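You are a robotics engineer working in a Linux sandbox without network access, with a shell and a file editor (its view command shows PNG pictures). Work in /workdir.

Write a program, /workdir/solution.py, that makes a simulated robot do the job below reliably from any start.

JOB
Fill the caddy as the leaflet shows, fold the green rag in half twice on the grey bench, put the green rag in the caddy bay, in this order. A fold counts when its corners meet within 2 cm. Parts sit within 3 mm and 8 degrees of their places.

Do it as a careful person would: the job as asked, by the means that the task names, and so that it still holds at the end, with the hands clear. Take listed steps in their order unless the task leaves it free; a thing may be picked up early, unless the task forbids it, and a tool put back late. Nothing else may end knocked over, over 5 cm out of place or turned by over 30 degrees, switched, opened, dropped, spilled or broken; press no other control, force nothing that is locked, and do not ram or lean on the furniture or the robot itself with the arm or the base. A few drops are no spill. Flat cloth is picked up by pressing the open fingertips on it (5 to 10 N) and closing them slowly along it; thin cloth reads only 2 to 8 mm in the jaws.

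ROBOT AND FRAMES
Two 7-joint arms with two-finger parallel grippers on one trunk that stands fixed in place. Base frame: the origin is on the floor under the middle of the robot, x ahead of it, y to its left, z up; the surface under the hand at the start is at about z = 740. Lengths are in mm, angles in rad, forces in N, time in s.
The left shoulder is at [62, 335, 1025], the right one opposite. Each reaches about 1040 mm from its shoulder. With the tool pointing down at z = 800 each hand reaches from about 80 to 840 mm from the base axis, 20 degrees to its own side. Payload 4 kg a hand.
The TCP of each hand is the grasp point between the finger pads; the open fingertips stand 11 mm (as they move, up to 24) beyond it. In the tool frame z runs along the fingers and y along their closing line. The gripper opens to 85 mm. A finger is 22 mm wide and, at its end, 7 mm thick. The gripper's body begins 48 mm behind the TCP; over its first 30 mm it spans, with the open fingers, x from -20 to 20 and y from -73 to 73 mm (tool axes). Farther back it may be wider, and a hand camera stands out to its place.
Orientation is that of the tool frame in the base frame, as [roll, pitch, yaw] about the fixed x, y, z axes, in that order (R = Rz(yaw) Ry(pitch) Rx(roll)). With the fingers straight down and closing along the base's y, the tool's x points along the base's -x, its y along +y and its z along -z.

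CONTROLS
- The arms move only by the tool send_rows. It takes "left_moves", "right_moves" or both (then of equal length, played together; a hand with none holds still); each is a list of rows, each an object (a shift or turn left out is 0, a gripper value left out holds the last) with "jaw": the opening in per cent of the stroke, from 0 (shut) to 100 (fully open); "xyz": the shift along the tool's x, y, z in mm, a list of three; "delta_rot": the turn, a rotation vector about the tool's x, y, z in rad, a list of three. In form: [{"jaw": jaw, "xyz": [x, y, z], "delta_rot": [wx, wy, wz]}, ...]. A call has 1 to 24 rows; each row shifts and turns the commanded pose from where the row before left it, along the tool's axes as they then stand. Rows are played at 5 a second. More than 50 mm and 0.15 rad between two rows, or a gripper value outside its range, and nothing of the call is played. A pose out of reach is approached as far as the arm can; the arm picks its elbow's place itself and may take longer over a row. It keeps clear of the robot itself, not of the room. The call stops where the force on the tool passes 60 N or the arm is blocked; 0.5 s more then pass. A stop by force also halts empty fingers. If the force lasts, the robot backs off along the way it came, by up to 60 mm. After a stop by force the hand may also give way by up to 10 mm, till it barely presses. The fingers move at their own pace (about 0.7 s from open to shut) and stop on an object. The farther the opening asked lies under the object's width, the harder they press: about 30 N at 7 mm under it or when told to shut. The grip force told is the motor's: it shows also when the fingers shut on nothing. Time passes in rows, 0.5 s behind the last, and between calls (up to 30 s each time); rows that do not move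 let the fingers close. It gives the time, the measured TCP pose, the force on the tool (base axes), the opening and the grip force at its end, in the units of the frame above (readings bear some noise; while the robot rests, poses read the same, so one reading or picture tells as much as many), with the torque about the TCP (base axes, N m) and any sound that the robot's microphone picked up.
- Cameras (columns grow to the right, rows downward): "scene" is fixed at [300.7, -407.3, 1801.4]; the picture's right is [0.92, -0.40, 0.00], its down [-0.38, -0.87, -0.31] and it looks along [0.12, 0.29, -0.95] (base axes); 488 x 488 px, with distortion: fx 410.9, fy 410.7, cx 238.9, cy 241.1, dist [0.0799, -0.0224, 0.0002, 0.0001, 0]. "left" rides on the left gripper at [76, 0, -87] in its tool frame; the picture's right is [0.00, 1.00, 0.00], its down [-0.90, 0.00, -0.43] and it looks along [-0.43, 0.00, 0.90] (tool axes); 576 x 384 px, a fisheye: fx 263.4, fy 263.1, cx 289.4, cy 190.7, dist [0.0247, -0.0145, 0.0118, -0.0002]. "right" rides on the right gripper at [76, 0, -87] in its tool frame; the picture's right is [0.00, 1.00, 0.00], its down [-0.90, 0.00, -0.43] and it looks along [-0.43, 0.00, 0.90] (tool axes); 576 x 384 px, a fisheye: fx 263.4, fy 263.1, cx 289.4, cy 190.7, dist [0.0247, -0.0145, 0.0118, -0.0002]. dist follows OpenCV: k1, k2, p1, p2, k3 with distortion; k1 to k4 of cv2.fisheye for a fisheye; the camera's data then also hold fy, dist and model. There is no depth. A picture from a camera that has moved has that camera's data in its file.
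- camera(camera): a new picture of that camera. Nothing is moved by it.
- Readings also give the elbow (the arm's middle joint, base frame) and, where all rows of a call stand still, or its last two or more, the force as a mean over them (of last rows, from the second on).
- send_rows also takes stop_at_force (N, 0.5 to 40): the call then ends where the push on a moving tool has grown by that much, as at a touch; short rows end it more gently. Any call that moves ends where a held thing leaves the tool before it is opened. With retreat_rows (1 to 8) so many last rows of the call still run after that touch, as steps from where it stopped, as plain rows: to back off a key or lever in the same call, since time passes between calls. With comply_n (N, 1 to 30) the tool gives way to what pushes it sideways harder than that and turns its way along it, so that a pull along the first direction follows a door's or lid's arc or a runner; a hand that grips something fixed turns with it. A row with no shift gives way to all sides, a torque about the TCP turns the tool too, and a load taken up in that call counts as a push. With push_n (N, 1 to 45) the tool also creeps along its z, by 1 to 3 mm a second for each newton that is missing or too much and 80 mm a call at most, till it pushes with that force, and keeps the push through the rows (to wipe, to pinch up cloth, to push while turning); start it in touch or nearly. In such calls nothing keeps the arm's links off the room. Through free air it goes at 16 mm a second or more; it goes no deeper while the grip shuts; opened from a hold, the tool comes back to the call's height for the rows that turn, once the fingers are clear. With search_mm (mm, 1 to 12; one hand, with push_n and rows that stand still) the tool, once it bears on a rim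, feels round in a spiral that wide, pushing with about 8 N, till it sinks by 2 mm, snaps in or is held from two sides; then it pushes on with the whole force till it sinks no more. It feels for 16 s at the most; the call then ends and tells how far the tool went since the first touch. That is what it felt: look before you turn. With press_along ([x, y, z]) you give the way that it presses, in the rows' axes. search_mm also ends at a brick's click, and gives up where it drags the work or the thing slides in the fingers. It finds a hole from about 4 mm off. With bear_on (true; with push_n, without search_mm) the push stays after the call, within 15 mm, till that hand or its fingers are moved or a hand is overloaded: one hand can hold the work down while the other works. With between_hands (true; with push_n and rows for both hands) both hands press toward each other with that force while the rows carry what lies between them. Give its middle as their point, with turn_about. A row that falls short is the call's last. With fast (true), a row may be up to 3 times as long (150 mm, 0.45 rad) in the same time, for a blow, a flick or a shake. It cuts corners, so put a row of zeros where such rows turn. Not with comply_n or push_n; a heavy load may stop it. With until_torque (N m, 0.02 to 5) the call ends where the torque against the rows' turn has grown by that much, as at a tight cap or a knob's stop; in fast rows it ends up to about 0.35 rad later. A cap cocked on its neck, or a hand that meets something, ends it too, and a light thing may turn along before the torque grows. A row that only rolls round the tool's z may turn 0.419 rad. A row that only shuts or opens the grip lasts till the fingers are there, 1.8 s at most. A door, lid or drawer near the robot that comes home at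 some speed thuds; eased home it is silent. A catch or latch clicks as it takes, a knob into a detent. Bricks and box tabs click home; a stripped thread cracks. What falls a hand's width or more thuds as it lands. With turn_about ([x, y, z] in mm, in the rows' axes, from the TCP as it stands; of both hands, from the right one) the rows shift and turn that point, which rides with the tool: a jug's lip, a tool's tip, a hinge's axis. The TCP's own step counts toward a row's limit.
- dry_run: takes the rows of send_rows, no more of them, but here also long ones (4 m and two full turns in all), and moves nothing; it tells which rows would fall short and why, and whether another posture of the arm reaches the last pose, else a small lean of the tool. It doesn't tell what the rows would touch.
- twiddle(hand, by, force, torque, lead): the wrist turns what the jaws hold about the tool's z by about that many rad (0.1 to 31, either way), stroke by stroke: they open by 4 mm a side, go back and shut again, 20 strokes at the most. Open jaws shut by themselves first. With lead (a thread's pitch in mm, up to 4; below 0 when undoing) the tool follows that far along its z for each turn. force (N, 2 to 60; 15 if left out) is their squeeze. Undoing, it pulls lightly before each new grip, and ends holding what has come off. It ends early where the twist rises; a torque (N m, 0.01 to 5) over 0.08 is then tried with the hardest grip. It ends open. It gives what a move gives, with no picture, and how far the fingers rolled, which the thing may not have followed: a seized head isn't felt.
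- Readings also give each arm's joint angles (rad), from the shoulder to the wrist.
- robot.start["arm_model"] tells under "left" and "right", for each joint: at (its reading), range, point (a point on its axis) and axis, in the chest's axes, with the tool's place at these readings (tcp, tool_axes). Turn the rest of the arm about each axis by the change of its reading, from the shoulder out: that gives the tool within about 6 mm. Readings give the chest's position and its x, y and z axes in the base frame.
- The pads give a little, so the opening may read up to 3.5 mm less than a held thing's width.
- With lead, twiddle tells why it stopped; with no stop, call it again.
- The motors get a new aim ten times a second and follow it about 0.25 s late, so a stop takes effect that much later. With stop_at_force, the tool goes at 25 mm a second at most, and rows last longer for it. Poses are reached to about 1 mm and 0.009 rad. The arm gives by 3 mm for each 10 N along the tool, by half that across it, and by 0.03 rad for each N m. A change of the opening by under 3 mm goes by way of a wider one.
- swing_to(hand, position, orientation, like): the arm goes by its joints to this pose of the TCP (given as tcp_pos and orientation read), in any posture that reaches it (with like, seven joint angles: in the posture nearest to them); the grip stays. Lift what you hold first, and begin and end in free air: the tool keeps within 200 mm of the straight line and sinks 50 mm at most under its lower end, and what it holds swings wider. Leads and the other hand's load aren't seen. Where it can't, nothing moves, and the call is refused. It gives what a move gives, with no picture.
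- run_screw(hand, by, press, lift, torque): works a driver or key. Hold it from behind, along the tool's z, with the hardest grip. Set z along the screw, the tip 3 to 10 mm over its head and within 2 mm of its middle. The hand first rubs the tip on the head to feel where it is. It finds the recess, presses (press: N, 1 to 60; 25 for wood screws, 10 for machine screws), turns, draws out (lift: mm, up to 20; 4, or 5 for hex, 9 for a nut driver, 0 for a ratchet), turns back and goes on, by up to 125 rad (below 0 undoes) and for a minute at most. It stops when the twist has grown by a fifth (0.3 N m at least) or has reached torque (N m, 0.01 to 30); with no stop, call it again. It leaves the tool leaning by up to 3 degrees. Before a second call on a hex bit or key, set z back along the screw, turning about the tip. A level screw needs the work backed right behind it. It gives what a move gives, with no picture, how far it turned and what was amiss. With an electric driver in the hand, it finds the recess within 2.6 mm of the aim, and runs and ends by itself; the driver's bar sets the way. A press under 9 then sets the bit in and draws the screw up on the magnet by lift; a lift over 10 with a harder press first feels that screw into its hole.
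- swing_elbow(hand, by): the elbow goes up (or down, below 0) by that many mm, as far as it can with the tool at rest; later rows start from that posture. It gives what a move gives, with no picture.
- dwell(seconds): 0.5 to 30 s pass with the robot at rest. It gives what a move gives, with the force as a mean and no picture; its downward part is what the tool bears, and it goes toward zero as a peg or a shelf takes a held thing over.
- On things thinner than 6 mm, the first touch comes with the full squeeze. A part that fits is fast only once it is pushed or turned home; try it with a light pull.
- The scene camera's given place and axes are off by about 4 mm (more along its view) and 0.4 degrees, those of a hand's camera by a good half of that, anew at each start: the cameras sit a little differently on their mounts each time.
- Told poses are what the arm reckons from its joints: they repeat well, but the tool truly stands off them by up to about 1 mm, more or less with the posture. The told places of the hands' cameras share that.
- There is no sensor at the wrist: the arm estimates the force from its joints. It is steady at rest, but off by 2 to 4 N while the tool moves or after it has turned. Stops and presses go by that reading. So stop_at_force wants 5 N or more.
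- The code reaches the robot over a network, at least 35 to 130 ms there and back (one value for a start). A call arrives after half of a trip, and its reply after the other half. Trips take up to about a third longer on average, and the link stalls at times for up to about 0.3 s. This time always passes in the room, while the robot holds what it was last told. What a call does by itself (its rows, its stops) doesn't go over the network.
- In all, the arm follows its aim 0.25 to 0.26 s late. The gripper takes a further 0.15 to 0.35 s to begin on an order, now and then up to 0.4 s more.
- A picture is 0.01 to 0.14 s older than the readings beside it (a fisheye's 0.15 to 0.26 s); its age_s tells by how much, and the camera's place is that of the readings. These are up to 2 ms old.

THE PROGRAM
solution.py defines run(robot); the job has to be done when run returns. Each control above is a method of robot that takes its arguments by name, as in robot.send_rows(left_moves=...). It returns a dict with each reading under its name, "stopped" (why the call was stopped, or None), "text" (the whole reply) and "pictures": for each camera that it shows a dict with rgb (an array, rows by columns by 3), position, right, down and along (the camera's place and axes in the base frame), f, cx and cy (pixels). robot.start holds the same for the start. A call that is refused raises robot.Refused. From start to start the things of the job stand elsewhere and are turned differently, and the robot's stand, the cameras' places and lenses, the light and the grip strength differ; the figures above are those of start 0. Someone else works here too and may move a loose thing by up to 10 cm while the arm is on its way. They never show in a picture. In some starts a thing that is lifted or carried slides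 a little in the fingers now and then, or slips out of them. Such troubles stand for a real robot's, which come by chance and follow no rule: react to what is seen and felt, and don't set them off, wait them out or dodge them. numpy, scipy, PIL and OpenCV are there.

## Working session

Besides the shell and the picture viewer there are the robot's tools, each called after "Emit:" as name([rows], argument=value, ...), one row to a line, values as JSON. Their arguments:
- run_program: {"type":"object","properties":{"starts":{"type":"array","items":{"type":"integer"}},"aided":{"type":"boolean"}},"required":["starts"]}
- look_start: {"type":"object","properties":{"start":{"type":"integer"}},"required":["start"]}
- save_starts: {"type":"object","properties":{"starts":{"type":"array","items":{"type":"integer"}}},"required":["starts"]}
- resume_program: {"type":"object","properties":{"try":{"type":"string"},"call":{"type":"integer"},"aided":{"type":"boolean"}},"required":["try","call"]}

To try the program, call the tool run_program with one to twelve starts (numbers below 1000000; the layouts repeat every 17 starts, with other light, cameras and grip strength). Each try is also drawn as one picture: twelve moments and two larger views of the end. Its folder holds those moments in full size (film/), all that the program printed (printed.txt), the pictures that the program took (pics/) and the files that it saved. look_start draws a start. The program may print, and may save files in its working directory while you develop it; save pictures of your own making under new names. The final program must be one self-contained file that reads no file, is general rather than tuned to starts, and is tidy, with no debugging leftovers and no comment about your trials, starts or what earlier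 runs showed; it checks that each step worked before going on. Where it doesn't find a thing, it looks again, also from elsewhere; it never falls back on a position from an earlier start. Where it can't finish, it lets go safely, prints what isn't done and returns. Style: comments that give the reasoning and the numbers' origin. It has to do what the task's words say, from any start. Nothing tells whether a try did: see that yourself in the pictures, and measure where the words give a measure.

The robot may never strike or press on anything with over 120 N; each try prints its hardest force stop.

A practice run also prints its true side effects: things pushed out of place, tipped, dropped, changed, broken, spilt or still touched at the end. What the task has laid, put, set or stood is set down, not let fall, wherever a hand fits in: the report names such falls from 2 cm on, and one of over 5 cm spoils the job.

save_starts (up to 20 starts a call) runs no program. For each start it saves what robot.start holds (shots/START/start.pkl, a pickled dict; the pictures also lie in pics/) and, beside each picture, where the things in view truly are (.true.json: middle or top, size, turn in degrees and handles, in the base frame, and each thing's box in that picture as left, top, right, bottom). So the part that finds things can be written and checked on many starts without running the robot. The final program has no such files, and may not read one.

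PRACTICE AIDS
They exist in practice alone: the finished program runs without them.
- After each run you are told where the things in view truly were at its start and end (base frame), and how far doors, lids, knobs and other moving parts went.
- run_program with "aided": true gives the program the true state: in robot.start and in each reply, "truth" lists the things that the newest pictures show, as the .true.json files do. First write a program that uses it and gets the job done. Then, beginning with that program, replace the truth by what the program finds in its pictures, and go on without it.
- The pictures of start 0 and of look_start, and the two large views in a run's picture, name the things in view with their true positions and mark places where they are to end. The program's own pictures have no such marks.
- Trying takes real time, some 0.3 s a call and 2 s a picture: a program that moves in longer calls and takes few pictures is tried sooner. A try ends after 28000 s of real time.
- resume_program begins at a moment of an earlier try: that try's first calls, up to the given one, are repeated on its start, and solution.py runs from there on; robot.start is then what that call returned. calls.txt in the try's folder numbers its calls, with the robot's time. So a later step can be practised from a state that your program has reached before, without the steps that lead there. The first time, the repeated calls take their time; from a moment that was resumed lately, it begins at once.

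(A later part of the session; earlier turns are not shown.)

```bash
cd /workdir; cat dev/p20_motion.py
```

```text
# --------------------------------------------------------------- obstacles

class Box:
    def __init__(self, foot, size, axes=np.eye(3)):
        self.half, self.axes = np.array(size, float) / 2, axes
        self.middle = foot + axes[:, 2] * self.half[2]

    def distance(self, points):
        d = np.abs((points - self.middle) @ self.axes) - self.half
        return np.linalg.norm(np.maximum(d, 0), axis=-1) + np.minimum(d.max(-1), 0)


class Rod:
    def __init__(self, foot, axis, length, radius):
        self.axis, self.half, self.radius = axis, length / 2, radius
        self.middle = foot + axis * self.half

    def distance(self, points):
        along = (points - self.middle) @ self.axis
        out = np.linalg.norm(points - self.middle - along[..., None] * self.axis, axis=-1)
        a, b = np.abs(along) - self.half, out - self.radius
        return np.hypot(np.maximum(a, 0), np.maximum(b, 0)) + np.minimum(np.maximum(a, b), 0)


class Room:
    """What is known to stand about, as named lists of solids."""

    def __init__(self):
        self.solids = {}

    def gap(self, balls, touching=()):
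        """Least distance of balls (x, y, z, radius) from the solids, and whose it is."""
        gaps = [(float((solid.distance(balls[..., :3]) - balls[..., 3]).min()), name)
                for name, solids in self.solids.items() if name not in touching
                for solid in solids]
        return min(gaps, default=(np.inf, None))


# ------------------------------------------------------------------ motion

class Trouble(Exception):
    """A step went wrong in a way that calls for a new look and a new try."""


class Blocked(Trouble):
    """A move cannot be made; nothing has moved."""


def toward(way, angle):
    """The level rotation vector that tips fingers which point down towards a way."""
    return np.cross(way, UP) * angle


def split_pose(R):
    """Tool axes as (level rotation vector that tips the tool, camera side)."""
    axis = np.cross(-UP, R[:, 2])
    tip = unit(axis) * np.arctan2(norm(axis), -R[2, 2])
    return tip, angle_of(turn(-tip) @ R[:, 0])


def join_pose(tip, side):
    return turn(tip) @ tool_down(side)


def finger_length(width):
    """How far the fingertips stand beyond the TCP: 11 mm open, 24 mm shut, on an arc."""
    return float(np.interp(width, [0, 20, 42, 65, 85], [24.5, 24, 22.5, 18, 11]))


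def gripper_balls(width):
    """The hand as balls (x, y, z, radius) in the tool frame, fingers first."""
    end, y = finger_length(width), width / 2
    half = [(x, y + 3.5, end - d, 3.5) for x in (-7.5, 0, 7.5) for d in (3.5, 11, 19, 27, 35)]
    for x in (-7, 7):  # the links bulge outwards behind the 38 mm long pads
        half += [(x, y + 8, end - 46, 9), (x, y + 17, end - 61, 13), (x, y / 2 + 35, end - 78, 14),
                 (x, 54, -78, 17)]
    half += [(0, 24, -68, 20), (56, 25, -153, 29)]
    body = [(0, 0, -68, 20), (0, 0, -108, 41), (0, 0, -145, 41), (0, 0, -185, 39),
            (0, 0, -225, 39), (0, 0, -265, 41), (0, 0, -310, 48),
            (83, 0, -100, 21), (55, 0, -115, 20), (56, 0, -153, 29), (-45, 0, -104, 21)]
    half = np.array(half, float)
    return np.vstack([half, half * [1, -1, 1, 1], body])


class Goal:
    """A pose that a hand passes, with the speed (mm/s), opening and clearance of the way there."""

    def __init__(self, p, R=None, jaw=None, speed=220.0, clearance=None):
        self.p, self.R, self.jaw, self.speed = np.array(p, float), R, jaw, speed
        self.clearance = clearance


class Hand:
    STROKE = 85.0
    UPPER, FORE, WRIST = 420.8, 314.4, 309.5  # link lengths of the told arm model
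    SHUT = finger_length(0)

    def __init__(self, rig, name):
        self.rig, self.name = rig, name
        start = rig.robot.start
        self.arm = Arm(start["arm_model"][name], np.array(start["chest position"]),
                       start["chest axes"])
        self.shoulder = self.arm.points[1]
        self.mount = np.zeros(6)  # how its camera sits off the told place
        self.load = np.empty((0, 4))  # what it holds, as balls in the tool frame

    def read(self, key):
        return np.array(self.rig.readings[f"{self.name}_{key}"], float)

    p = property(lambda self: self.read("tcp_pos"))
    R = property(lambda self: Rotation.from_euler("xyz", self.read("orientation")).as_matrix())
    q = property(lambda self: self.read("joint angles"))
    force = property(lambda self: self.read("force"))
    width = property(lambda self: float(self.read("gripper_width")))
    tip = property(lambda self: self.p + self.SHUT * self.R[:, 2])
    side = property(lambda self: split_pose(self.R)[1])

    def bearing(self, p):
        return angle_of(np.asarray(p) - self.shoulder)

    def elbow(self, wrist):
        """The elbow's highest place for a place of the wrist."""
        line = wrist - self.shoulder
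        d = np.clip(norm(line), 150, self.UPPER + self.FORE - 1)
        along = (d * d + self.UPPER ** 2 - self.FORE ** 2) / (2 * d)
        u = unit(line)
        return self.shoulder + along * u + np.sqrt(self.UPPER ** 2 - along ** 2) * unit(UP - u[2] * u)

    def ease(self, p, R):
        """Least margin (rad) that the elbow-up posture keeps at a pose.

        Outside it the wrist flips over or a joint meets its stop (the told
        ranges, less a little), and the arm then swings its elbow into the room.
        """
        wrist = p - self.WRIST * R[:, 2]
        line = wrist - self.shoulder
        if not 200 < norm(line) < self.UPPER + self.FORE - 1:
            return -1.0
        elbow = self.elbow(wrist)
        along = unit(wrist - elbow)
        across = heading(angle_of(line) + np.pi / 2)
        fold = np.arccos(along @ unit(elbow - self.shoulder))
        bend = np.arccos(np.clip(R[:, 2] @ along, -1, 1))
        swivel = np.arctan2(R[:, 2] @ across, R[:, 2] @ np.cross(across, along))
        roll = np.arctan2(along @ R[:, 1], along @ R[:, 0])
        return float(min(fold - 0.4, 2.4 - fold, bend - 0.25, 1.97 - bend, 1.5 - abs(swivel),
                         2.75 - abs(roll), (norm(line[:2]) - 130) / 200))

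    def posture(self, p, R):
        """The elbow-up joint angles for a pose, or None if it is out of reach."""
        seed = [self.arm.axes[0, 2] * self.bearing(p - self.WRIST * R[:, 2]),
                0.6, 0.0, 1.3, 0.0, 1.2, 0.0]
        _, axes, _, joint_axes = self.arm.forward(seed)
        seed[6] = np.sign(joint_axes[6, 2]) * wrap(split_pose(R)[1] - split_pose(axes)[1])
        return self.arm.solve(p, R, seed, upright=0.5)

    def balls(self, p, R, width, elbow=None, laden=True):
        """Hand, load and arm as balls in the base frame; the elbow is up unless it is given."""
        hand = np.vstack([gripper_balls(width)] + [self.load] * laden)
        hand[:, :3] = p + hand[:, :3] @ R.T
        wrist = p - self.WRIST * R[:, 2]
        elbow = self.elbow(wrist) if elbow is None else elbow
        return np.vstack([hand, np.linspace([*wrist, 46], [*elbow, 50], 8),
                          np.linspace([*elbow, 52], [*self.shoulder, 52], 9)])

    body = property(lambda self: self.balls(self.p, self.R, self.width, self.read("elbow")))

    def raise_elbow(self):
        """Move by move the elbow drifts sideways, in the end into the wall."""
        if norm(self.read("elbow") - self.elbow(self.p - self.WRIST * self.R[:, 2])) > 70:
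            with contextlib.suppress(Trouble):
                self.rig.call("swing_elbow", hand=self.name, by=200)

    def least_lean(self, place, side, along=None, tilt=np.zeros(3)):
        """The most upright pose with this camera side that the arm takes easily.

        `place` gives the TCP for given tool axes. The tool is tipped by `tilt`
        and leans in the upright plane of heading `along` (else of the shoulder).
        """
        along = self.bearing(place(tool_down(side))) if along is None else along
        for lean in sorted(np.arange(-0.9, 0.91, 0.03), key=abs):
            R = join_pose(tilt + toward(heading(along), lean), side)
            if self.ease(place(R), R) > 0.08:
                return place(R), R
        raise Blocked(f"the {self.name} hand cannot reach {np.round(place(tool_down(side)))}")

    def tip_at(self, point, side=None, speed=200.0, jaw=None, **leaning):
        """The goal that brings the shut fingertips to a point."""
        pose = self.least_lean(lambda R: point - self.SHUT * R[:, 2],
                               self.side if side is None else side, **leaning)
        return Goal(*pose, jaw=jaw, speed=speed)

    def shifted(self, by, speed=200.0, jaw=None):
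        """The goal that shifts the fingertips and turns the tool no more than it must."""
        try:
            return self.tip_at(self.tip + by, speed=speed, jaw=jaw, tilt=split_pose(self.R)[0])
        except Blocked:
            return Goal(self.p + by, jaw=jaw, speed=speed)

    def aim(self, target, distance, side):
        """The goal from which the camera sees a target clear of the fingers."""
        camera, sight = np.array([76, 0, -87.0]), np.array([-np.sin(0.1), 0, np.cos(0.1)])
        return Goal(*self.least_lean(lambda R: target - R @ (camera + distance * sight), side))

    def legs(self, goals):
        """Start and end of each leg as (place, tip, side).

        Turns go round the way that keeps the last joint off its stops, which
        lie where the camera faces the shoulder.
        """
        q = self.q
        _, R, _, axes = self.arm.forward(np.append(q[:6], 0.0))
        mid = self.bearing(self.p) + wrap(split_pose(R)[1] - self.bearing(self.p))
        wound = mid - q[6] * float(axes[6] @ R[:, 2])
        last = (self.p, split_pose(self.R)[0], wound + wrap(self.side - wound))
        out = []
        for goal in goals:
            tip, side = last[1:]
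            if goal.R is not None:
                tip, side = split_pose(goal.R)
                mid = self.bearing(goal.p - self.WRIST * goal.R[:, 2])
                near = last[2] + wrap(side - last[2])
                side = near if abs(near - last[2]) < 0.3 else mid + wrap(side - mid)
            out.append((last, (goal.p, tip, side)))
            last = out[-1][1]
        return out

    def go(self, *goals, **options):
        return self.rig.go({self: goals}, **options)

    def highest(self, p, R, limit):
        """The highest place over p, up to a limit, at which the arm still takes these axes."""
        places = (at_height(p, z) for z in np.arange(limit, p[2], -15))
        return next((place for place in places if self.ease(place, R) > 0), p)

    def travel(self, goal, jaw=None):
        """Go to a goal by the lowest way that is free: up, across and down."""
        self.raise_elbow()
        low, high = sorted((self.p[2], goal.p[2]))
        inner = at_height((self.p + goal.p) / 2 * [1, 0.7, 0], low)  # room to turn in, off the wall
        for clearance, detour, rise in itertools.product((12, 3), (0, 1), (0, 35, 80, 130, 190)):
            stops = [(inner, self.R), (inner, goal.R)] * detour + [(goal.p, goal.R)]
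            route = [Goal(self.highest(self.p, self.R, high + rise), speed=150)]
            route += [Goal(self.highest(p, R, high + rise), R, jaw, clearance=clearance) for p, R in stops]
            with contextlib.suppress(Blocked):
                return self.go(*route, Goal(goal.p, goal.R, speed=120))
        raise Blocked(f"the {self.name} hand finds no way to {np.round(goal.p)}")

    def view(self, target, distance, sides):
        """Look at a target with the camera on the first of these sides that can be reached."""
        for side in sides:
            with contextlib.suppress(Blocked):
                self.travel(self.aim(target, distance, side))
                return self.look()
        raise Blocked(f"the {self.name} hand cannot look at {np.round(target)}")

    def grip(self, width):
        return self.rig.send({self: [{"jaw": 100 * width / self.STROKE}]})

    def look(self):
        self.rig.wait(0.5)  # a picture is up to 0.26 s older than its pose
        view = View(self.rig.call("camera", camera=self.name)["pictures"][self.name], self.mount)
        view.hide(self.body[:len(gripper_balls(0))], 5)
        view.hide(next(hand for hand in self.rig.hands if hand is not self).body)
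        return view


class Rig:
    """The robot: both hands, the latest readings and what it knows of the room."""

    def __init__(self, robot):
        self.robot = robot
        self.readings = dict(robot.start)
        self.left, self.right = Hand(self, "left"), Hand(self, "right")
        self.hands = (self.left, self.right)
        self.room = Room()

    def call(self, control, **arguments):
        try:
            reply = getattr(self.robot, control)(**arguments)
        except self.robot.Refused as refusal:
            raise Trouble(f"{control} was refused: {refusal}") from None
        self.readings.update(reply)
        return reply

    def wait(self, seconds):
        self.call("dwell", seconds=seconds)

    def send(self, rows, **options):
        """Play rows, 24 to a call; gives the reason of a stop, or None."""
        for i in range(0, max(map(len, rows.values())), 24):
            moves = {hand.name + "_moves": r[i:i + 24] for hand, r in rows.items()}
            stopped = self.call("send_rows", **moves, **options)["stopped"]
            if stopped:
                return stopped
        return None

    def gap(self, moving, touching=()):
        """Least clearance, and from what, of the moving hands {hand: balls}."""
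        a, b = (moving[hand] if hand in moving else hand.body for hand in self.hands)
        between = np.linalg.norm(a[:, None, :3] - b[:, :3], axis=2) - a[:, None, 3] - b[:, 3]
        return min((float(between.min()) - 10, "other arm"),
                   self.room.gap(np.vstack(list(moving.values())), touching))

    def path(self, plan):
        """Row by row, poses {hand: (p, R, width)} through goals, and the clearance asked there."""
        legs = {hand: hand.legs(goals) for hand, goals in plan.items()}
        width = {hand: hand.width for hand in plan}
        for i in range(len(next(iter(plan.values())))):
            count = 1
            for hand, goals in plan.items():
                a, b = legs[hand][i]
                turning = np.hypot(norm(b[1] - a[1]), b[2] - a[2])
                step = min(goals[i].speed / 5, 48.0)  # 5 rows a second, 50 mm and 0.15 rad a row
                count = max(count, int(np.ceil(max(norm(b[0] - a[0]) / step, turning / 0.125))))
                width[hand] = width[hand] if goals[i].jaw is None else goals[i].jaw
            for t in np.arange(1, count + 1) / count:
                poses = {}
                for hand in plan:
                    p, tip, side = (a + t * (b - a) for a, b in zip(*legs[hand][i]))
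                    poses[hand] = (p, join_pose(tip, side), width[hand])
                yield poses, next(iter(plan.values()))[i].clearance

    def rows(self, plan, touching=()):
        """The rows for a plan; raises Blocked if hand or arm would hit something on it.

        The arm follows rows with the least turn of its joints, which foretells the elbow's way.
        """
        before = {hand: (hand.p, hand.R, hand.width) for hand in plan}
        joints = {hand: hand.q for hand in plan}
        least = min(self.gap({hand: hand.body for hand in plan}, touching)[0] - 1, 0)
        rows = {hand: [] for hand in plan}
        for poses, clearance in self.path(plan):
            moving = {}
            for hand, (p, R, width) in poses.items():
                q = hand.arm.solve(p, R, joints[hand])
                if q is None and clearance is not None:
                    raise Blocked("the way is out of reach")
                joints[hand] = joints[hand] if q is None else q
                moving[hand] = hand.balls(p, R, width, hand.arm.forward(joints[hand])[2][3])
                p0, R0, width0 = before[hand]
                row = {"xyz": (R0.T @ (p - p0)).tolist(), "delta_rot": rotvec_of(R0.T @ R).tolist()}
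                rows[hand].append(row if width == width0 else {**row, "jaw": 100 * width / Hand.STROKE})
            gap, name = self.gap(moving, touching)
            if gap < (least if clearance is None else clearance):
                raise Blocked(f"the way is blocked by the {name}")
            before = poses
        return rows

    def go(self, plan, touching=(), **options):
        """Lead one or both hands through their goals; gives the reason of a stop asked for."""
        stopped = self.send(self.rows(plan, touching), **options)
        if stopped and "stop_at_force" not in options:
            raise Trouble(stopped)
        if not stopped and any(norm(hand.p - goals[-1].p) > 25 for hand, goals in plan.items()):
            raise Trouble("a move fell short")
        return stopped
```

```bash
cd /workdir; cat dev/p40_parts.py
```

```text
# ------------------------------------------------------- filling the caddy

class Grasp:
    """A way to hold a part across its axis.

    The tool leans by `lean` from the axis, and its fingertips stand `depth`
    beyond the axis point `height` above the foot.
    """

    def __init__(self, part, height, depth, lean):
        self.part, self.height, self.depth, self.lean = part, height, depth, lean
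        self.width = 2 * part.shape.radius

    def pose(self, foot, axis, side):
        R = axes_along(axis) @ tool_down(side, self.lean)
        return foot + self.height * axis + (self.depth - finger_length(self.width)) * R[:, 2], R

    def lowest(self, foot, axis, side):
        """Height of the lowest corner of the opened fingertips."""
        R = self.pose(foot, axis, side)[1]
        return (foot[2] + self.height * axis[2] + self.depth * R[2, 2]
                - np.abs(R[2, :2]) @ [11, self.width / 2 + 15])


def along_pads(R):
    """The way up that runs along the pads, and so past what is between them."""
    return unit(UP - R[2, 1] * R[:, 1])


class PartWork:
    """Puts the parts into their holes with the right hand."""

    # Where the pads meet each part's axis: on its full width, and clear of the 18 mm deep holes.
    HEIGHTS = {"bottle": 37.0, "brush": 90.0, "cup": 39.0, "jar": 33.0}
    PLAY = 16.0  # the fingers open so much wider than the part
    SIDES = np.arange(24) * np.pi / 12

    def __init__(self, rig, site):
        self.rig, self.site, self.hand = rig, site, rig.right
        self.grasp = None
        self.held = None  # foot and axis of the held part in the tool frame

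    # -- planning

    def room_at(self, grasp, foot, axis, side):
        """A mark for a pose of the hand: its clearance there and just above, or -inf."""
        hand, (p, R) = self.hand, grasp.pose(foot, axis, side)
        lifts = (0, 35, 80)
        ease = min(hand.ease(p + z * UP, R) for z in lifts)
        if ease < 0.08:
            return -np.inf
        balls = hand.balls(p, R, grasp.width + self.PLAY, laden=False)
        # Setting a part upright later swings what is far from the fingers.
        balls[:, 3] += 0.08 * np.clip(np.linalg.norm(balls[:, :3] - p, axis=1) - 100, 0, 200)
        gap = self.rig.room.gap(balls[40:], [grasp.part.name])[0]  # fingertips are kept up by their depth
        for z in lifts:
            if gap > 1:
                gap = min(gap, self.rig.gap({hand: balls + [*z * along_pads(R), 0]}, [grasp.part.name, "bench", "deck"])[0])
        return min(gap, 14) + 3 * min(ease, 0.5) if gap > 1 else -np.inf

    def best_side(self, grasp, foot, axis, ground):
        """The roomiest side for a grasp whose fingertips stay above a ground, as (mark, side)."""
        sides = [side for side in angle_of(axis) + self.SIDES if grasp.lowest(foot, axis, side) > ground]
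        return max([(-np.inf, 0.0)] + [(self.room_at(grasp, foot, axis, side), side) for side in sides])

    def choose(self, part, height, leans, places):
        """The first grasp with good room at the part and at one of the places, else the roomiest.

        A place is (foot, axis, height of its ground). Gives the grasp, its side and the place.
        """
        ground = part.foot[2] - part.shape.radius * norm(part.axis[:2]) + 1
        best = (0, None)
        for lean, depth in itertools.product(leans, (11, 7, 3)):
            grasp = Grasp(part, height, depth, lean)
            mark, side = self.best_side(grasp, part.foot, part.axis, ground)
            for place in places:
                if mark > best[0]:
                    both = min(mark, self.best_side(grasp, *place)[0])
                    best = (both, (grasp, side, place)) if both > best[0] else best
                if best[0] > 7:
                    return best[1]
        return best[1]

    def slot(self, part):
        caddy = self.site.caddy
        return caddy.seat(part.name), UP, caddy.hole(part.name)[2] + 3

    def stands(self, part):
        """Places to stand a part up on the bench; the brush does not stand by itself."""
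        spots = self.site.free_spots(part.foot)
        spots = spots[np.linalg.norm(spots - part.foot, axis=1) > 60 * (part.tilt < 0.06)]
        return [(spot, UP, BENCH + 3) for spot in spots[::len(spots) // 20 + 1]] * (part.name != "brush")

    def beds(self, part):
        """Places to lay a part down, so that the arm can stand it up from there."""
        spots = self.site.free_spots(np.array([500, -400, BENCH]))[:60:6]
        ways = [(spot, heading(self.hand.bearing(spot) + side)) for spot in spots for side in (2.4, -2.4)]
        return [(spot + part.shape.radius * UP - part.shape.height / 2 * way, way, BENCH + 1)
                for spot, way in ways]

    def plan(self, part):
        """Straight into the hole if the part stands; else it is first stood up on the bench.

        Gives the grasp, its side, and the place on the bench if there is one.
        """
        height = self.HEIGHTS[part.name.split()[-1]]
        leans = sorted(np.arange(-1.65, 1.7, 0.15), key=abs)
        if part.tilt < 0.06 or part.name == "brush":
            choice = self.choose(part, height, leans, [self.slot(part)])
            if choice:
                return (*choice[:2], None)
        height = min(height, 0.6 * part.shape.height)
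        choice = self.choose(part, height, leans[:15], self.stands(part))
        if not choice and part.tilt > 1:
            leans = [way * (np.pi / 2 + off) for off in (0, 0.25, -0.25, 0.5, -0.5, 0.7) for way in (1, -1)]
            choice = self.choose(part, height, leans, self.beds(part))
        if not choice:
            raise Trouble(f"the hand finds no room to move the {part.name}")
        return choice

    # -- moves

    def creep(self, p, R, step):
        """Go straight to a pose in short rows; tells whether a touch ended that.

        The force reading jumps where the joints change their way, so a touch has to repeat itself.
        """
        last = None
        for _ in range(5):
            if not self.hand.go(Goal(p, R, speed=5 * step), touching=list(self.site.solids), stop_at_force=6):
                return False
            if last is not None and norm(self.hand.p - last) < 1.5:
                break
            last, step = self.hand.p, min(step, 2)
        return True

    def put_at(self, p, R):
        """A short move, with what it misses made up for: poses are reached to only 1 mm."""
        for _ in range(2):
            if norm(p - self.hand.p) > 0.3:
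                self.hand.go(Goal(p, R, speed=70), touching=list(self.site.solids))

    def lift(self, by):
        self.hand.go(Goal(self.hand.p + by * UP, speed=60), touching=list(self.site.solids))

    def check(self, part):
        """Measure a part again from close by."""
        slack = [4, 4, 0.01, 1e-4, 1e-4] if part.tilt < 0.06 else [2, 2, 2, 0.04, 0.04]
        seen, foot, axis = part.refine([self.hand.look()], part.foot, axes_along(part.axis), slack, (7, 4, 2.5))
        if seen < 0.22:
            raise Trouble(f"the {part.name} is not where it was")
        part.foot, part.axis = foot, axis

    def pick(self, grasp, side):
        hand, part, self.grasp = self.hand, grasp.part, grasp
        p, R = grasp.pose(part.foot, part.axis, side)
        top = max(part.foot[2], part.foot[2] + part.shape.height * part.axis[2]) + part.shape.radius
        above = (top + 5 - grasp.lowest(part.foot, part.axis, side)) * along_pads(R)
        hand.travel(Goal(p + above, R), jaw=grasp.width + self.PLAY)
        self.check(part)
        p, R = grasp.pose(part.foot, part.axis, side)
        self.put_at(p + above, R)
        if self.creep(p, R, 5) and norm(hand.p - p) > 4:
            raise Trouble(f"the fingers met something beside the {part.name}")
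        self.put_at(p, R)
        hand.grip(0)
        if not self.gripping():
            raise Trouble(f"the fingers missed the {part.name}")
        # The jaws have centred the part and set it square to themselves.
        flat = np.array([1, 0, 1])
        point = (part.foot + grasp.height * part.axis - hand.p) @ hand.R * flat
        axis = unit(part.axis @ hand.R * flat)
        self.hold(point - grasp.height * axis, axis)
        self.site.solids.pop(part.name)
        self.lift(28)

    def gripping(self):
        """The pads give, so the opening may read up to 3.5 mm under the part's width."""
        return -4 < self.hand.width - self.grasp.width < 2.5

    def hold(self, foot, axis):
        self.held, shape = (foot, axis), self.grasp.part.shape
        heights = np.linspace(shape.radius, shape.height - shape.radius, 6)
        self.hand.load = np.column_stack([foot + heights[:, None] * axis, np.full(6, 1.2 * shape.radius)])

    foot = property(lambda self: self.hand.p + self.hand.R @ self.held[0])

    def carrying(self, foot, axis, side):
        """The hand's pose that brings the part, as it really is held, to a place."""
        R = self.grasp.pose(foot, axis, side)[1]
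        R = turn(np.cross(R @ self.held[1], axis)) @ R
        return foot - R @ self.held[0], R

    def release(self):
        hand, part = self.hand, self.grasp.part
        if self.held:
            part.foot, part.axis = self.foot, hand.R @ self.held[1]
        hand.grip(self.grasp.width + self.PLAY - 4)
        self.grasp, self.held, hand.load = None, None, np.empty((0, 4))
        top = part.foot[2] + part.shape.height * max(part.axis[2], 0) + part.shape.radius
        self.lift(max(top + 15 - hand.tip[2], 5))
        self.site.note(part)

    def lower(self, place, side, beyond):
        """Carry the part over a place (foot, axis) and lower it till it touches."""
        foot, axis = place
        self.hand.travel(Goal(*self.carrying(foot + 35 * UP, axis, side)))
        if not self.gripping():
            raise Trouble(f"the {self.grasp.part.name} has slipped")
        self.creep(*self.carrying(foot - beyond * UP, axis, side), 2)

    def set_down(self, foot, axis, ground):
        self.lower((foot, axis), self.best_side(self.grasp, foot, axis, ground)[1], 8)
        self.release()

    def gauge(self):
        """Measure how the part sits in the fingers: it may have slid down or swung between the pads.

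        One view leaves its distance open, so its foot is first set on the bay's plain floor.
        """
        hand, grasp, bay = self.hand, self.grasp, self.site.caddy.bay
        self.lower((bay, UP), self.best_side(grasp, bay, UP, bay[2])[1], 10)
        pads, pivot = hand.R[:, 1], self.foot + grasp.height * UP
        poses = [(turn(pads * angle), at_height(pivot + shift * np.cross(UP, pads), bay[2]))
                 for angle in np.arange(-0.4, 0.41, 0.01) for shift in np.arange(-7, 7.1, 0.5)]
        poses = [(R, t - R[:, 2] * [1, 1, 0] * (pivot[2] - bay[2]) / R[2, 2]) for R, t in poses]
        R, foot = poses[np.argmax(sharpness(hand.look(), grasp.part.shape, poses, pads))]
        self.hold((foot - hand.p) @ hand.R, R[:, 2] @ hand.R)
        self.lift(10)

    def insert(self):
        """The holes are only 1 mm wider than the parts, whose feet are chamfered by 1.5 mm.

        So the first aim is by sight; after a miss the grasp is measured and the hole is felt for.
        """
        hand, site, part = self.hand, self.site, self.grasp.part
        side = self.best_side(self.grasp, *self.slot(part))[1]
        halfway = BENCH + (Caddy.DECK + Caddy.FLOOR) / 2

        def over(height, off=0):
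            return self.carrying(site.caddy.hole(part.name) + height * UP + off, UP, side)

        for offsets in ([0], [0], 1.3 * spokes(side + np.arange(4) * np.pi / 2)):
            hand.travel(Goal(*over(30)))
            if not self.gripping() or not site.track_caddy(hand.look()):
                raise Trouble(f"the {part.name} or the caddy is not where it was")
            for off in offsets:
                if not self.creep(*over(6, off), 4):
                    self.put_at(*over(6, off))
                    self.creep(*over(-26, off), 1.6)
                # Feeling round would swing the long brush between the pads.
                if halfway < self.foot[2] < BENCH + Caddy.DECK + 2 and part.name != "brush":
                    self.rig.send({hand: [{}] * 3}, push_n=8, search_mm=3,
                                  press_along=(-UP @ hand.R).tolist())
                if self.foot[2] < halfway:
                    return self.release()
                self.lift(over(7)[0][2] - hand.p[2] if len(offsets) > 1 else 25)
            if len(offsets) == 1:
                self.gauge()
        raise Trouble(f"the {part.name} does not go into its hole")

    def deliver(self):
        """Insert the held part; after a failure, find the caddy anew and try once more."""
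        try:
            self.insert()
        except Trouble as trouble:
            if not self.gripping():
                raise
            print(f"trying again: {trouble}")
            self.lift(30)
            self.site.find_caddy()
            self.insert()

    def let_go(self):
        """Free the hand after a failure: what it still holds is set down on the bench."""
        if self.held and self.gripping():
            part = self.grasp.part
            self.lift(25)
            for place in self.stands(part) + self.beds(part):
                if self.held and self.best_side(self.grasp, *place)[0] > 3:
                    with contextlib.suppress(Blocked):
                        self.set_down(*place)
            if self.held:
                self.creep(self.hand.p + (BENCH - self.foot[2]) * UP, None, 3)
        if self.grasp:
            self.release()

    def seated(self, part, view):
        seat = self.site.caddy.seat(part.name)
        seen, foot, axis = part.refine([view], seat, np.eye(3), [1, 1, 1, 0.03, 0.03], (4, 2), part.shape.sunk())
        return seen > 0.35 and norm(foot - seat) < 3 and axis[2] > np.cos(0.12)

    def move(self, part):
        """Take a part one step on; tells whether it then sits in its hole."""
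        if part.foot is None:
            raise Trouble(f"the {part.name} is not in view")
        if part.tilt < 0.12 and norm(part.foot - self.site.caddy.seat(part.name)) < 4:
            return True
        grasp, side, place = self.plan(part)
        self.pick(grasp, side)
        if place:
            self.set_down(*place)
            return False
        self.deliver()
        return self.seated(part, self.hand.look())

    def fill(self):
        """All parts in the leaflet's order. Whenever things have changed, they are looked at anew."""
        site = self.site
        site.find_parts()
        for part in site.parts:
            for _ in range(6):
                try:
                    if part.name in site.filled or self.move(part):
                        break
                except Trouble as trouble:
                    print(f"trying again: {trouble}")
                    self.let_go()
                site.find_parts()
            else:
                raise Trouble(f"the {part.name} is not in its hole")
            site.filled.append(part.name)
```

```bash
cd /workdir; cat dev/p38_site.py dev/p35_things.py
```

```text
# ---------------------------------------------------------------- the site

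class Site:
    """The bench and what stands on it, as the hands' cameras find them."""

    def __init__(self, rig):
        self.rig, self.solids = rig, rig.room.solids
        self.parts = [Part(name) for name in SHAPES]
        self.caddy = None
        self.filled = []  # names of the parts that sit in their holes

    def survey(self):
        rig = self.rig
        for hand in rig.hands:
            self.go_home(hand)
        left, right = rig.left.look(), rig.right.look()
        self.find_bench(left, right)
        self.find_caddy(right)
        views = self.overview()
        self.find_leaflet(views)
        self.calibrate(rig.right, [right] + views)
        self.go_home(rig.right, -450)
        self.calibrate(rig.left, [left])
        self.go_home(rig.left)
        self.find_bench(left, right)

    def go_home(self, hand, y=None):
        """High over the bench's middle, elbow up and the camera facing ahead."""
        y = (300 if hand is self.rig.left else -300) if y is None else y
        hand.travel(hand.tip_at(np.array([450.0, y, 1060.0]), 0.0), jaw=Hand.STROKE)
        q = hand.posture(hand.p, hand.R)
        if q is not None and np.abs(q - hand.q).max() > 0.8:
            self.rig.call("swing_to", hand=hand.name, position=hand.p.tolist(),
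                          orientation=hand.read("orientation").tolist(), like=q.tolist())

    def looks(self, hand, places, distance, sides):
        """Views of places (behind the bench's front, y), as far as the hand can take them."""
        for x, y in places:
            with contextlib.suppress(Blocked):
                yield hand.view(np.array([self.front + x, y, BENCH]), distance, sides)

    def find_bench(self, left, right):
        """Each edge is sought outwards from under the hands."""
        self.front = 440 - bench_edge(left, np.array([440, 80, BENCH]), -AHEAD, 300 * LEFT)
        self.left = 300 + bench_edge(left, np.array([self.front + 15, 300, BENCH]), LEFT, 200 * AHEAD)
        self.wall = -480 - bench_edge(right, np.array([self.front + 15, -480, BENCH]), -LEFT, 280 * AHEAD)
        # The bench is 830 mm deep; a table as high adjoins it from 245 mm behind its front.
        self.solids.update({
            "bench": [Box([self.front + 415, (self.left + self.wall) / 2, BENCH - 40],
                          [830, self.left - self.wall, 40])],
            "next table": [Box([self.front + 645, self.left + 405, BENCH - 40], [800, 800, 40])],
            "wall": [Box([700, self.wall - 50, 0], [2000, 100, 2500])]})

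    def set_caddy(self, R, t):
        self.caddy = Caddy(R, t)
        self.solids.update(self.caddy.solids())
        for part in self.parts:
            if part.name in self.filled:
                part.foot, part.axis = self.caddy.seat(part.name), UP
                self.note(part)

    def find_caddy(self, *views):
        """Find the caddy anywhere on the bench: in the views given, else in new ones.

        The holes tell its ends apart. Once those are known, its outline will do.
        """
        shape, yaws = Caddy.shape(), np.arange(60) * np.pi / 30
        if self.caddy:
            shape, yaws = Caddy.shape(Caddy.HOLES), self.caddy.yaw + np.arange(-10, 11) * np.pi / 30
        fresh = self.looks(self.rig.right, ((200, -120), (130, -20), (300, -260)), 430, (0.0, 0.7, -0.7))
        for view in itertools.chain(views, fresh):
            seen, R, t = hunt([view], shape, np.array([self.front + 240, -100, 0]), (210, 330), yaws)
            if seen > 0.55:
                return self.set_caddy(R, t)
        raise Trouble("the caddy is not in view")

    def track_caddy(self, view):
        """Follow the caddy's small shifts; tells whether it is still there."""
        _, R, t = settle([view], Caddy.shape(self.filled), self.caddy.R, self.caddy.t)
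        there = evidence([view], Caddy.shape(Caddy.HOLES), R, t)[0] > 0.35
        if there:
            self.set_caddy(R, t)
        return there

    def overview(self, sides=(0.0, 0.7, -0.7)):
        """Four views of the bench's right half; the last ones also show the leaflet's foot."""
        y = self.caddy.t[1]
        places = ((110, y - 170), (110, self.wall + 180), (310, self.wall + 180), (340, y - 130))
        return list(self.looks(self.rig.right, places, 410, sides))

    def find_leaflet(self, views):
        fresh = self.looks(self.rig.right, ((380, -150), (380, -300)), 480, (0.0, 0.7, -0.7))
        for group in itertools.chain([views], ([view] for view in fresh)):
            seen, R, t = hunt(group, leaflet_shape(), np.array([self.front + 400, -200, 0]), (160, 300),
                              np.linspace(-0.7, 0.7, 23))
            if seen > 0.4:
                leaning = R @ axes_along(LEAFLET_UP)
                self.solids["leaflet"] = [Box(t + 20 * leaning[:, 0], [40, 420, 297], leaning),
                                          Box(t + 120 * R[:, 0], [150, 420, 100], R)]
                return
        raise Trouble("the leaflet is not in view")

    def calibrate(self, hand, views):
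        """Find how a camera sits on its mount: only then do all its views of the caddy agree.

        The views turn and shift, as turning about one point would leave the camera's roll open.
        """
        for distance, side, y in ((300, -1.4, 40), (220, 1.4, -40)):
            target = self.caddy.point(-100, y, Caddy.DECK)
            views = views + [hand.view(target, distance, hand.bearing(target) + side * np.array([1, 0.6, 0]))]
        R, t = self.caddy.R, self.caddy.t

        def pose(x):
            for view in views:
                view.remount(x[3:])
            return turn(UP * x[2]) @ R, t + [x[0], x[1], 0]

        # The task tells the mounts' errors: some 2 mm, more along the view, and 0.25 degrees.
        shape = Caddy.shape(self.filled)
        x = fit(views, shape, pose, np.array([10, 10, 0.1, 3, 3, 5, 0.004, 0.004, 0.004]), (7, 5, 3, 2))
        if min(evidence([view], shape, *pose(x))[0] for view in views[-2:]) < 0.4:
            raise Trouble("the caddy has moved between two pictures")
        hand.mount = x[3:]
        self.set_caddy(*pose(x))

    def note(self, part):
        """Enter a part, as it now stands, among the obstacles."""
        self.solids[part.name] = [] if part.foot is None else part.solids()

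    def spot_parts(self, parts, views, near=None):
        """Find parts in some views; the grey bottle comes last, as its cap is like the others'."""
        def allowed(points):
            taken = [solid.distance(points) < 6 for name in (*SHAPES, "leaflet")
                     for solid in self.solids.get(name, [])]
            return (((near or self.solids["bench"][0]).distance(points * [1, 1, 0] + BENCH * UP) < 25)
                    & (points[..., 0] < self.front + 560) & ~np.any(taken, axis=0))

        for part in parts:
            self.solids.pop(part.name, None)
        for part in sorted(parts, key=lambda part: part.name == "grey bottle"):
            part.find(views, allowed, self.caddy)
            if part.seen > Part.SEEN:
                self.note(part)

    def find_parts(self):
        """Find all loose parts. Doubtful ones get a closer look, missing ones a look from elsewhere."""
        hand, parts = self.rig.right, [part for part in self.parts if part.name not in self.filled]
        for attempt, sides in enumerate(((0.0, 0.7, -0.7), (1.4, 0.7, 0.0), (-1.4, -0.7, 0.0))):
            views = self.overview(sides)
            if attempt:
                places = ((300, self.caddy.t[1] + 80), (110, self.caddy.t[1] + 80))
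                views += self.looks(hand, places, 410, sides)
            elif not self.track_caddy(views[0]):
                self.find_caddy(*views[:1])
            self.spot_parts(parts, views)
            if "board" not in self.solids:
                self.find_board(views)
            for part in parts:
                if part.foot is not None and part.seen < Part.SURE:
                    place = [part.middle[:2] - [self.front, 0]]
                    close = [view for side in (-1, 1) for view in self.looks(
                        hand, place, 300, hand.bearing(part.foot) + side * np.array([1.2, 0.6, 0]))]
                    self.spot_parts([part], close or views, Rod(at_height(part.middle, BENCH), UP, 1, 55))
            parts = [part for part in parts if part.seen <= Part.SEEN]
            for part in parts:
                part.foot = None
            if not parts:
                return

    def find_board(self, views):
        """The brush starts in a socket near the middle of the bottle board."""
        brush = next(part for part in self.parts if part.name == "brush")
        if brush.seen > Part.SEEN:
            seen, R, t = hunt(views, board_shape(), brush.foot, 15, np.arange(30) * np.pi / 30)
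            self.solids["board"] = [Box(t, [190, 130, Part.BOARD], R)] * (seen > 0.4)
            self.solids["socket"] = [Rod(brush.foot, UP, 18, 10)]

    def free_spots(self, near):
        """Bare places on the bench to set a part down, the nearest first."""
        spots = lattice(np.array([self.front + 280, self.wall + 330, BENCH]), (215, 240), 24)
        others = [solid for name, solids in self.solids.items() if name != "bench" for solid in solids]
        spots = spots[np.min([solid.distance(spots + 5 * UP) for solid in others], axis=0) > 48]
        return spots[np.argsort(np.linalg.norm(spots - near, axis=1))]


# ------------------------------------------------------------- the things

class Caddy:
    """The caddy: x runs from the deck with the holes to the bay. Sizes are from close pictures."""

    DECK, FLOOR, RIM = 24.0, 6.0, 34.0
    HOLES = {"grey bottle": (-136, 66, 12.8), "brown bottle": (-136, 0, 12.8),
             "orange bottle": (-136, -66, 12.8), "brush": (-56, -4, 4.55),
             "cup": (-78, 48, 22.3), "jar": (-78, -48, 18.3)}

    def __init__(self, R, t):
        self.R, self.t = R, t

    @classmethod
    def shape(cls, filled=()):
        shape = Flat()
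        for name, (x, y, radius) in cls.HOLES.items():
            if name not in filled:
                shape.bore(np.array([x, y, cls.DECK]), radius)
        shape.border([-165, -98, cls.DECK], [-165, 98, cls.DECK], AHEAD, "wood")
        shape.border([165, -98, cls.RIM], [165, 98, cls.RIM], -AHEAD, "wood", 28)
        for y in (-105, 105):
            shape.border([-158, y, cls.DECK], [-50, y, cls.DECK], -y * LEFT, "wood")
            shape.border([-25, y, cls.RIM], [158, y, cls.RIM], -y * LEFT, "wood", 28)
        return shape

    def point(self, x, y, z=0.0):
        return self.t + self.R @ [x, y, z]

    def hole(self, name):
        """The middle of a hole's mouth."""
        return self.point(*self.HOLES[name][:2], self.DECK)

    def seat(self, name):
        """Where a part's foot stands in its hole."""
        return self.point(*self.HOLES[name][:2], self.FLOOR)

    yaw = property(lambda self: angle_of(self.R[:, 0]))
    bay = property(lambda self: self.point(62, 0, self.FLOOR))
    left = property(lambda self: self.t[1] + np.abs(self.R[1]) @ [165, 105, 0])

    def solids(self):
        def box(x, y, *size):
            return Box(self.point(x, y), size, self.R)

        return {"deck": [box(-103, 0, 124, 210, self.DECK)], "bay": [box(62, 0, 206, 210, self.FLOOR)],
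                "caddy's wall": [box(x, 0, 7, 210, self.RIM) for x in (-37.5, 161.5)]
                + [box(62, y, 206, 7, self.RIM) for y in (-101.5, 101.5)]}


# The leaflet is an A3 sheet that leans back; its frame lies at the middle of its foot.
LEAFLET_UP = unit([134, 0, 265])


def leaflet_shape():
    """The sheet's borders and those of the two brown drawings at its foot."""
    def spot(right, up):
        return up * LEAFLET_UP - right * LEFT

    shape = Flat()
    for paint, corners in (("white", [(-210, 100), (-210, 0), (210, 0), (210, 100)]),
                           ("print", [(20, 110), (20, 15), (182, 15), (182, 110)]),
                           ("print", [(-190, 85), (-160, 17), (-12, 57)])):
        for a, b in zip(corners, corners[1:]):
            shape.border(spot(*a), spot(*b), spot(a[1] - b[1], b[0] - a[0]), paint, 22)
    return shape


def board_shape():
    shape = Flat()
    corners = np.array([[-95, -65, 8], [95, -65, 8], [95, 65, 8], [-95, 65, 8]])
    for a, b in zip(corners, np.roll(corners, -1, axis=0)):
        shape.border(a, b, np.cross(UP, b - a), "wood")
    return shape


def bottle(paint):
    return Lathe((0, 11, paint), (1.5, 12.5, paint), (21.7, 12.5, paint), (32, 12.5, "label"),
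                 (47, 12.5, paint), (52, 8, paint), (65, 8, "white"), (65, 4, "white"), (78, 3, "white"),
                 (78, 0, "white"))


# In the leaflet's order: step 2 is the bottles, step 3 the rest.
SHAPES = {
    "grey bottle": bottle("grey"),
    "brown bottle": bottle("brown"),
    "orange bottle": bottle("orange"),
    "brush": Lathe((0, 3.5, "red"), (1.5, 4.4, "red"), (99.5, 4.4, "red"), (120, 4.2, None),
                   (128, 4.8, "bristle"), (135, 3.5, "bristle"), (141, 0.8, "bristle"), (141, 0, "bristle")),
    "cup": Lathe((0, 20, "white"), (2, 22, "white"), (56, 22, "white"), (56, 18.7, "white"),
                 (56, 0, "hollow")),
    "jar": Lathe((0, 16.5, "yellow"), (1.5, 18, "yellow"), (32, 18, "yellow"), (32, 17.6, "yellow"),
                 (41.5, 17.6, "black"), (41.5, 0, "black")),
}


def axes_along(axis):
    """The smallest turn that takes the upright to an axis."""
    return turn(unit(np.cross(UP, axis)) * np.arccos(np.clip(axis[2], -1, 1)))


class Part:
    """One of the things that go into the caddy, and where it was last seen."""

    BOARD = 8.0  # some stand on the bottle board, which is so thick
    SEEN, SURE = 0.33, 0.45  # evidence; chance likenesses on the bench stay under 0.3

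    def __init__(self, name):
        self.name, self.shape = name, SHAPES[name]
        self.seen, self.foot, self.axis = 0.0, None, UP

    middle = property(lambda self: self.foot + self.axis * self.shape.height / 2)
    tilt = property(lambda self: float(np.arccos(np.clip(self.axis[2], -1, 1))))

    def solids(self):
        corners = self.shape.corners
        return [Rod(self.foot + h0 * self.axis, self.axis, h1 - h0, max(r0, r1))
                for (r0, h0), (r1, h1) in zip(corners, corners[1:]) if h1 > h0]

    def leads(self, views, allowed):
        """Lines of sight to patches of the part's paints, with each paint's height on the part."""
        heights = (self.shape.corners[1:, 1] + self.shape.corners[:-1, 1]) / 2
        for view, paint in itertools.product(views, set(self.shape.paints) - {None, PAINT["grey"], PAINT["label"]}):
            height = np.median(heights[np.equal(self.shape.paints, paint)])
            like = np.exp(-np.nan_to_num(unlikeness(view)[paint], nan=9) ** 2 / 3)
            size = 263 * min(self.shape.radius, 10) / (view.pos[2] - BENCH) / 2
            patch = cv2.GaussianBlur(like, (0, 0), size) - cv2.GaussianBlur(like, (0, 0), 5 * size)
            rows, columns = np.nonzero((patch == ndimage.maximum_filter(patch, 15)) & (patch > 0.08))
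            pixels = np.column_stack([columns, rows])[np.argsort(-patch[rows, columns])]
            for pixel in pixels[allowed(view.on_plane(pixels, BENCH + height))][:6]:
                yield view, pixel, height

    def outline(self, axis):
        """What shows of the loose part: the brush is upright only in a socket."""
        return self.shape.sunk() if self.name == "brush" and axis[2] > 0.9 else self.shape

    def refine(self, views, foot, R, spread, reaches=(5, 3.5, 2.5, 2), shape=None):
        """Fit the part near a pose; gives (evidence, foot, axis).

        `spread` is how far its middle may be off along the axes R, and turned about the first two.
        """
        half, shape = self.shape.height / 2, shape or self.outline(R[:, 2])

        def pose(x):
            axes = R @ turn([x[3], x[4], 0])
            return axes, foot + R @ (x[:3] + half * UP) - half * axes[:, 2]

        axes, place = pose(fit(views, shape, pose, np.array(spread), reaches))
        return float(evidence(views, shape, axes, place)[0]), place, axes[:, 2]

    def best_fit(self, views, allowed, axes, ground):
        """The best fit of the part along any of these axes, on a ground of about that height."""
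        finds, tried = [], []
        for (view, pixel, height), axis in itertools.product(self.leads(views, allowed), axes):
            rest = ground + self.shape.radius * norm(axis[:2])
            foot = view.on_plane(pixel, rest + height * axis[2]) - height * axis
            if all(norm(foot - p) > 9 or axis is not u for p, u in tried):
                tried.append((foot, axis))
                finds.append(search(views, self.outline(axis), [axes_along(axis)], lattice(foot, 18, 3), 2))
        fits = [self.refine(views, t, R, [6, 6, 6, 0.15, 0.15])
                for _, R, t in sorted(finds, key=lambda find: -find[0])[:4]]
        return max([(0.0, None, UP)] + [f for f in fits if allowed(f[1])], key=lambda f: f[0])

    def find(self, views, allowed, caddy):
        """Look for the part standing, lying, and at last at any slant on the caddy."""
        def on_caddy(points):
            return allowed(points) & (np.abs((points - caddy.t) @ caddy.R)[..., :2] < [170, 110]).all(-1)

        lying = list(spokes(np.arange(14) * np.pi / 7))
        slanted = [unit(way + UP) for way in lying[::2]]
        best = (0.0, None, UP)
        if self.foot is not None and allowed(self.foot):
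            best = self.refine(views, self.foot, axes_along(self.axis), [6, 6, 6, 0.15, 0.15])
        for where, axes, ground in ((allowed, [UP], 4), (allowed, lying, 4),
                                    (on_caddy, [UP] + slanted + lying, Caddy.DECK)):
            # A lying jar or cup can pass for a slanted one, so only an upright find ends it early.
            if best[0] < self.SURE or (axes is lying and best[2][2] < 0.994):
                best = max(best, self.best_fit(views, where, axes, BENCH + ground), key=lambda f: f[0])
        self.seen, self.foot, self.axis = best
        if self.foot is not None and self.tilt < 0.11 and self.foot[2] < BENCH + 2 * self.BOARD:
            level = BENCH + self.BOARD * (self.foot[2] > BENCH + self.BOARD / 2)
            self.foot, self.axis = at_height(self.middle, level), UP
```

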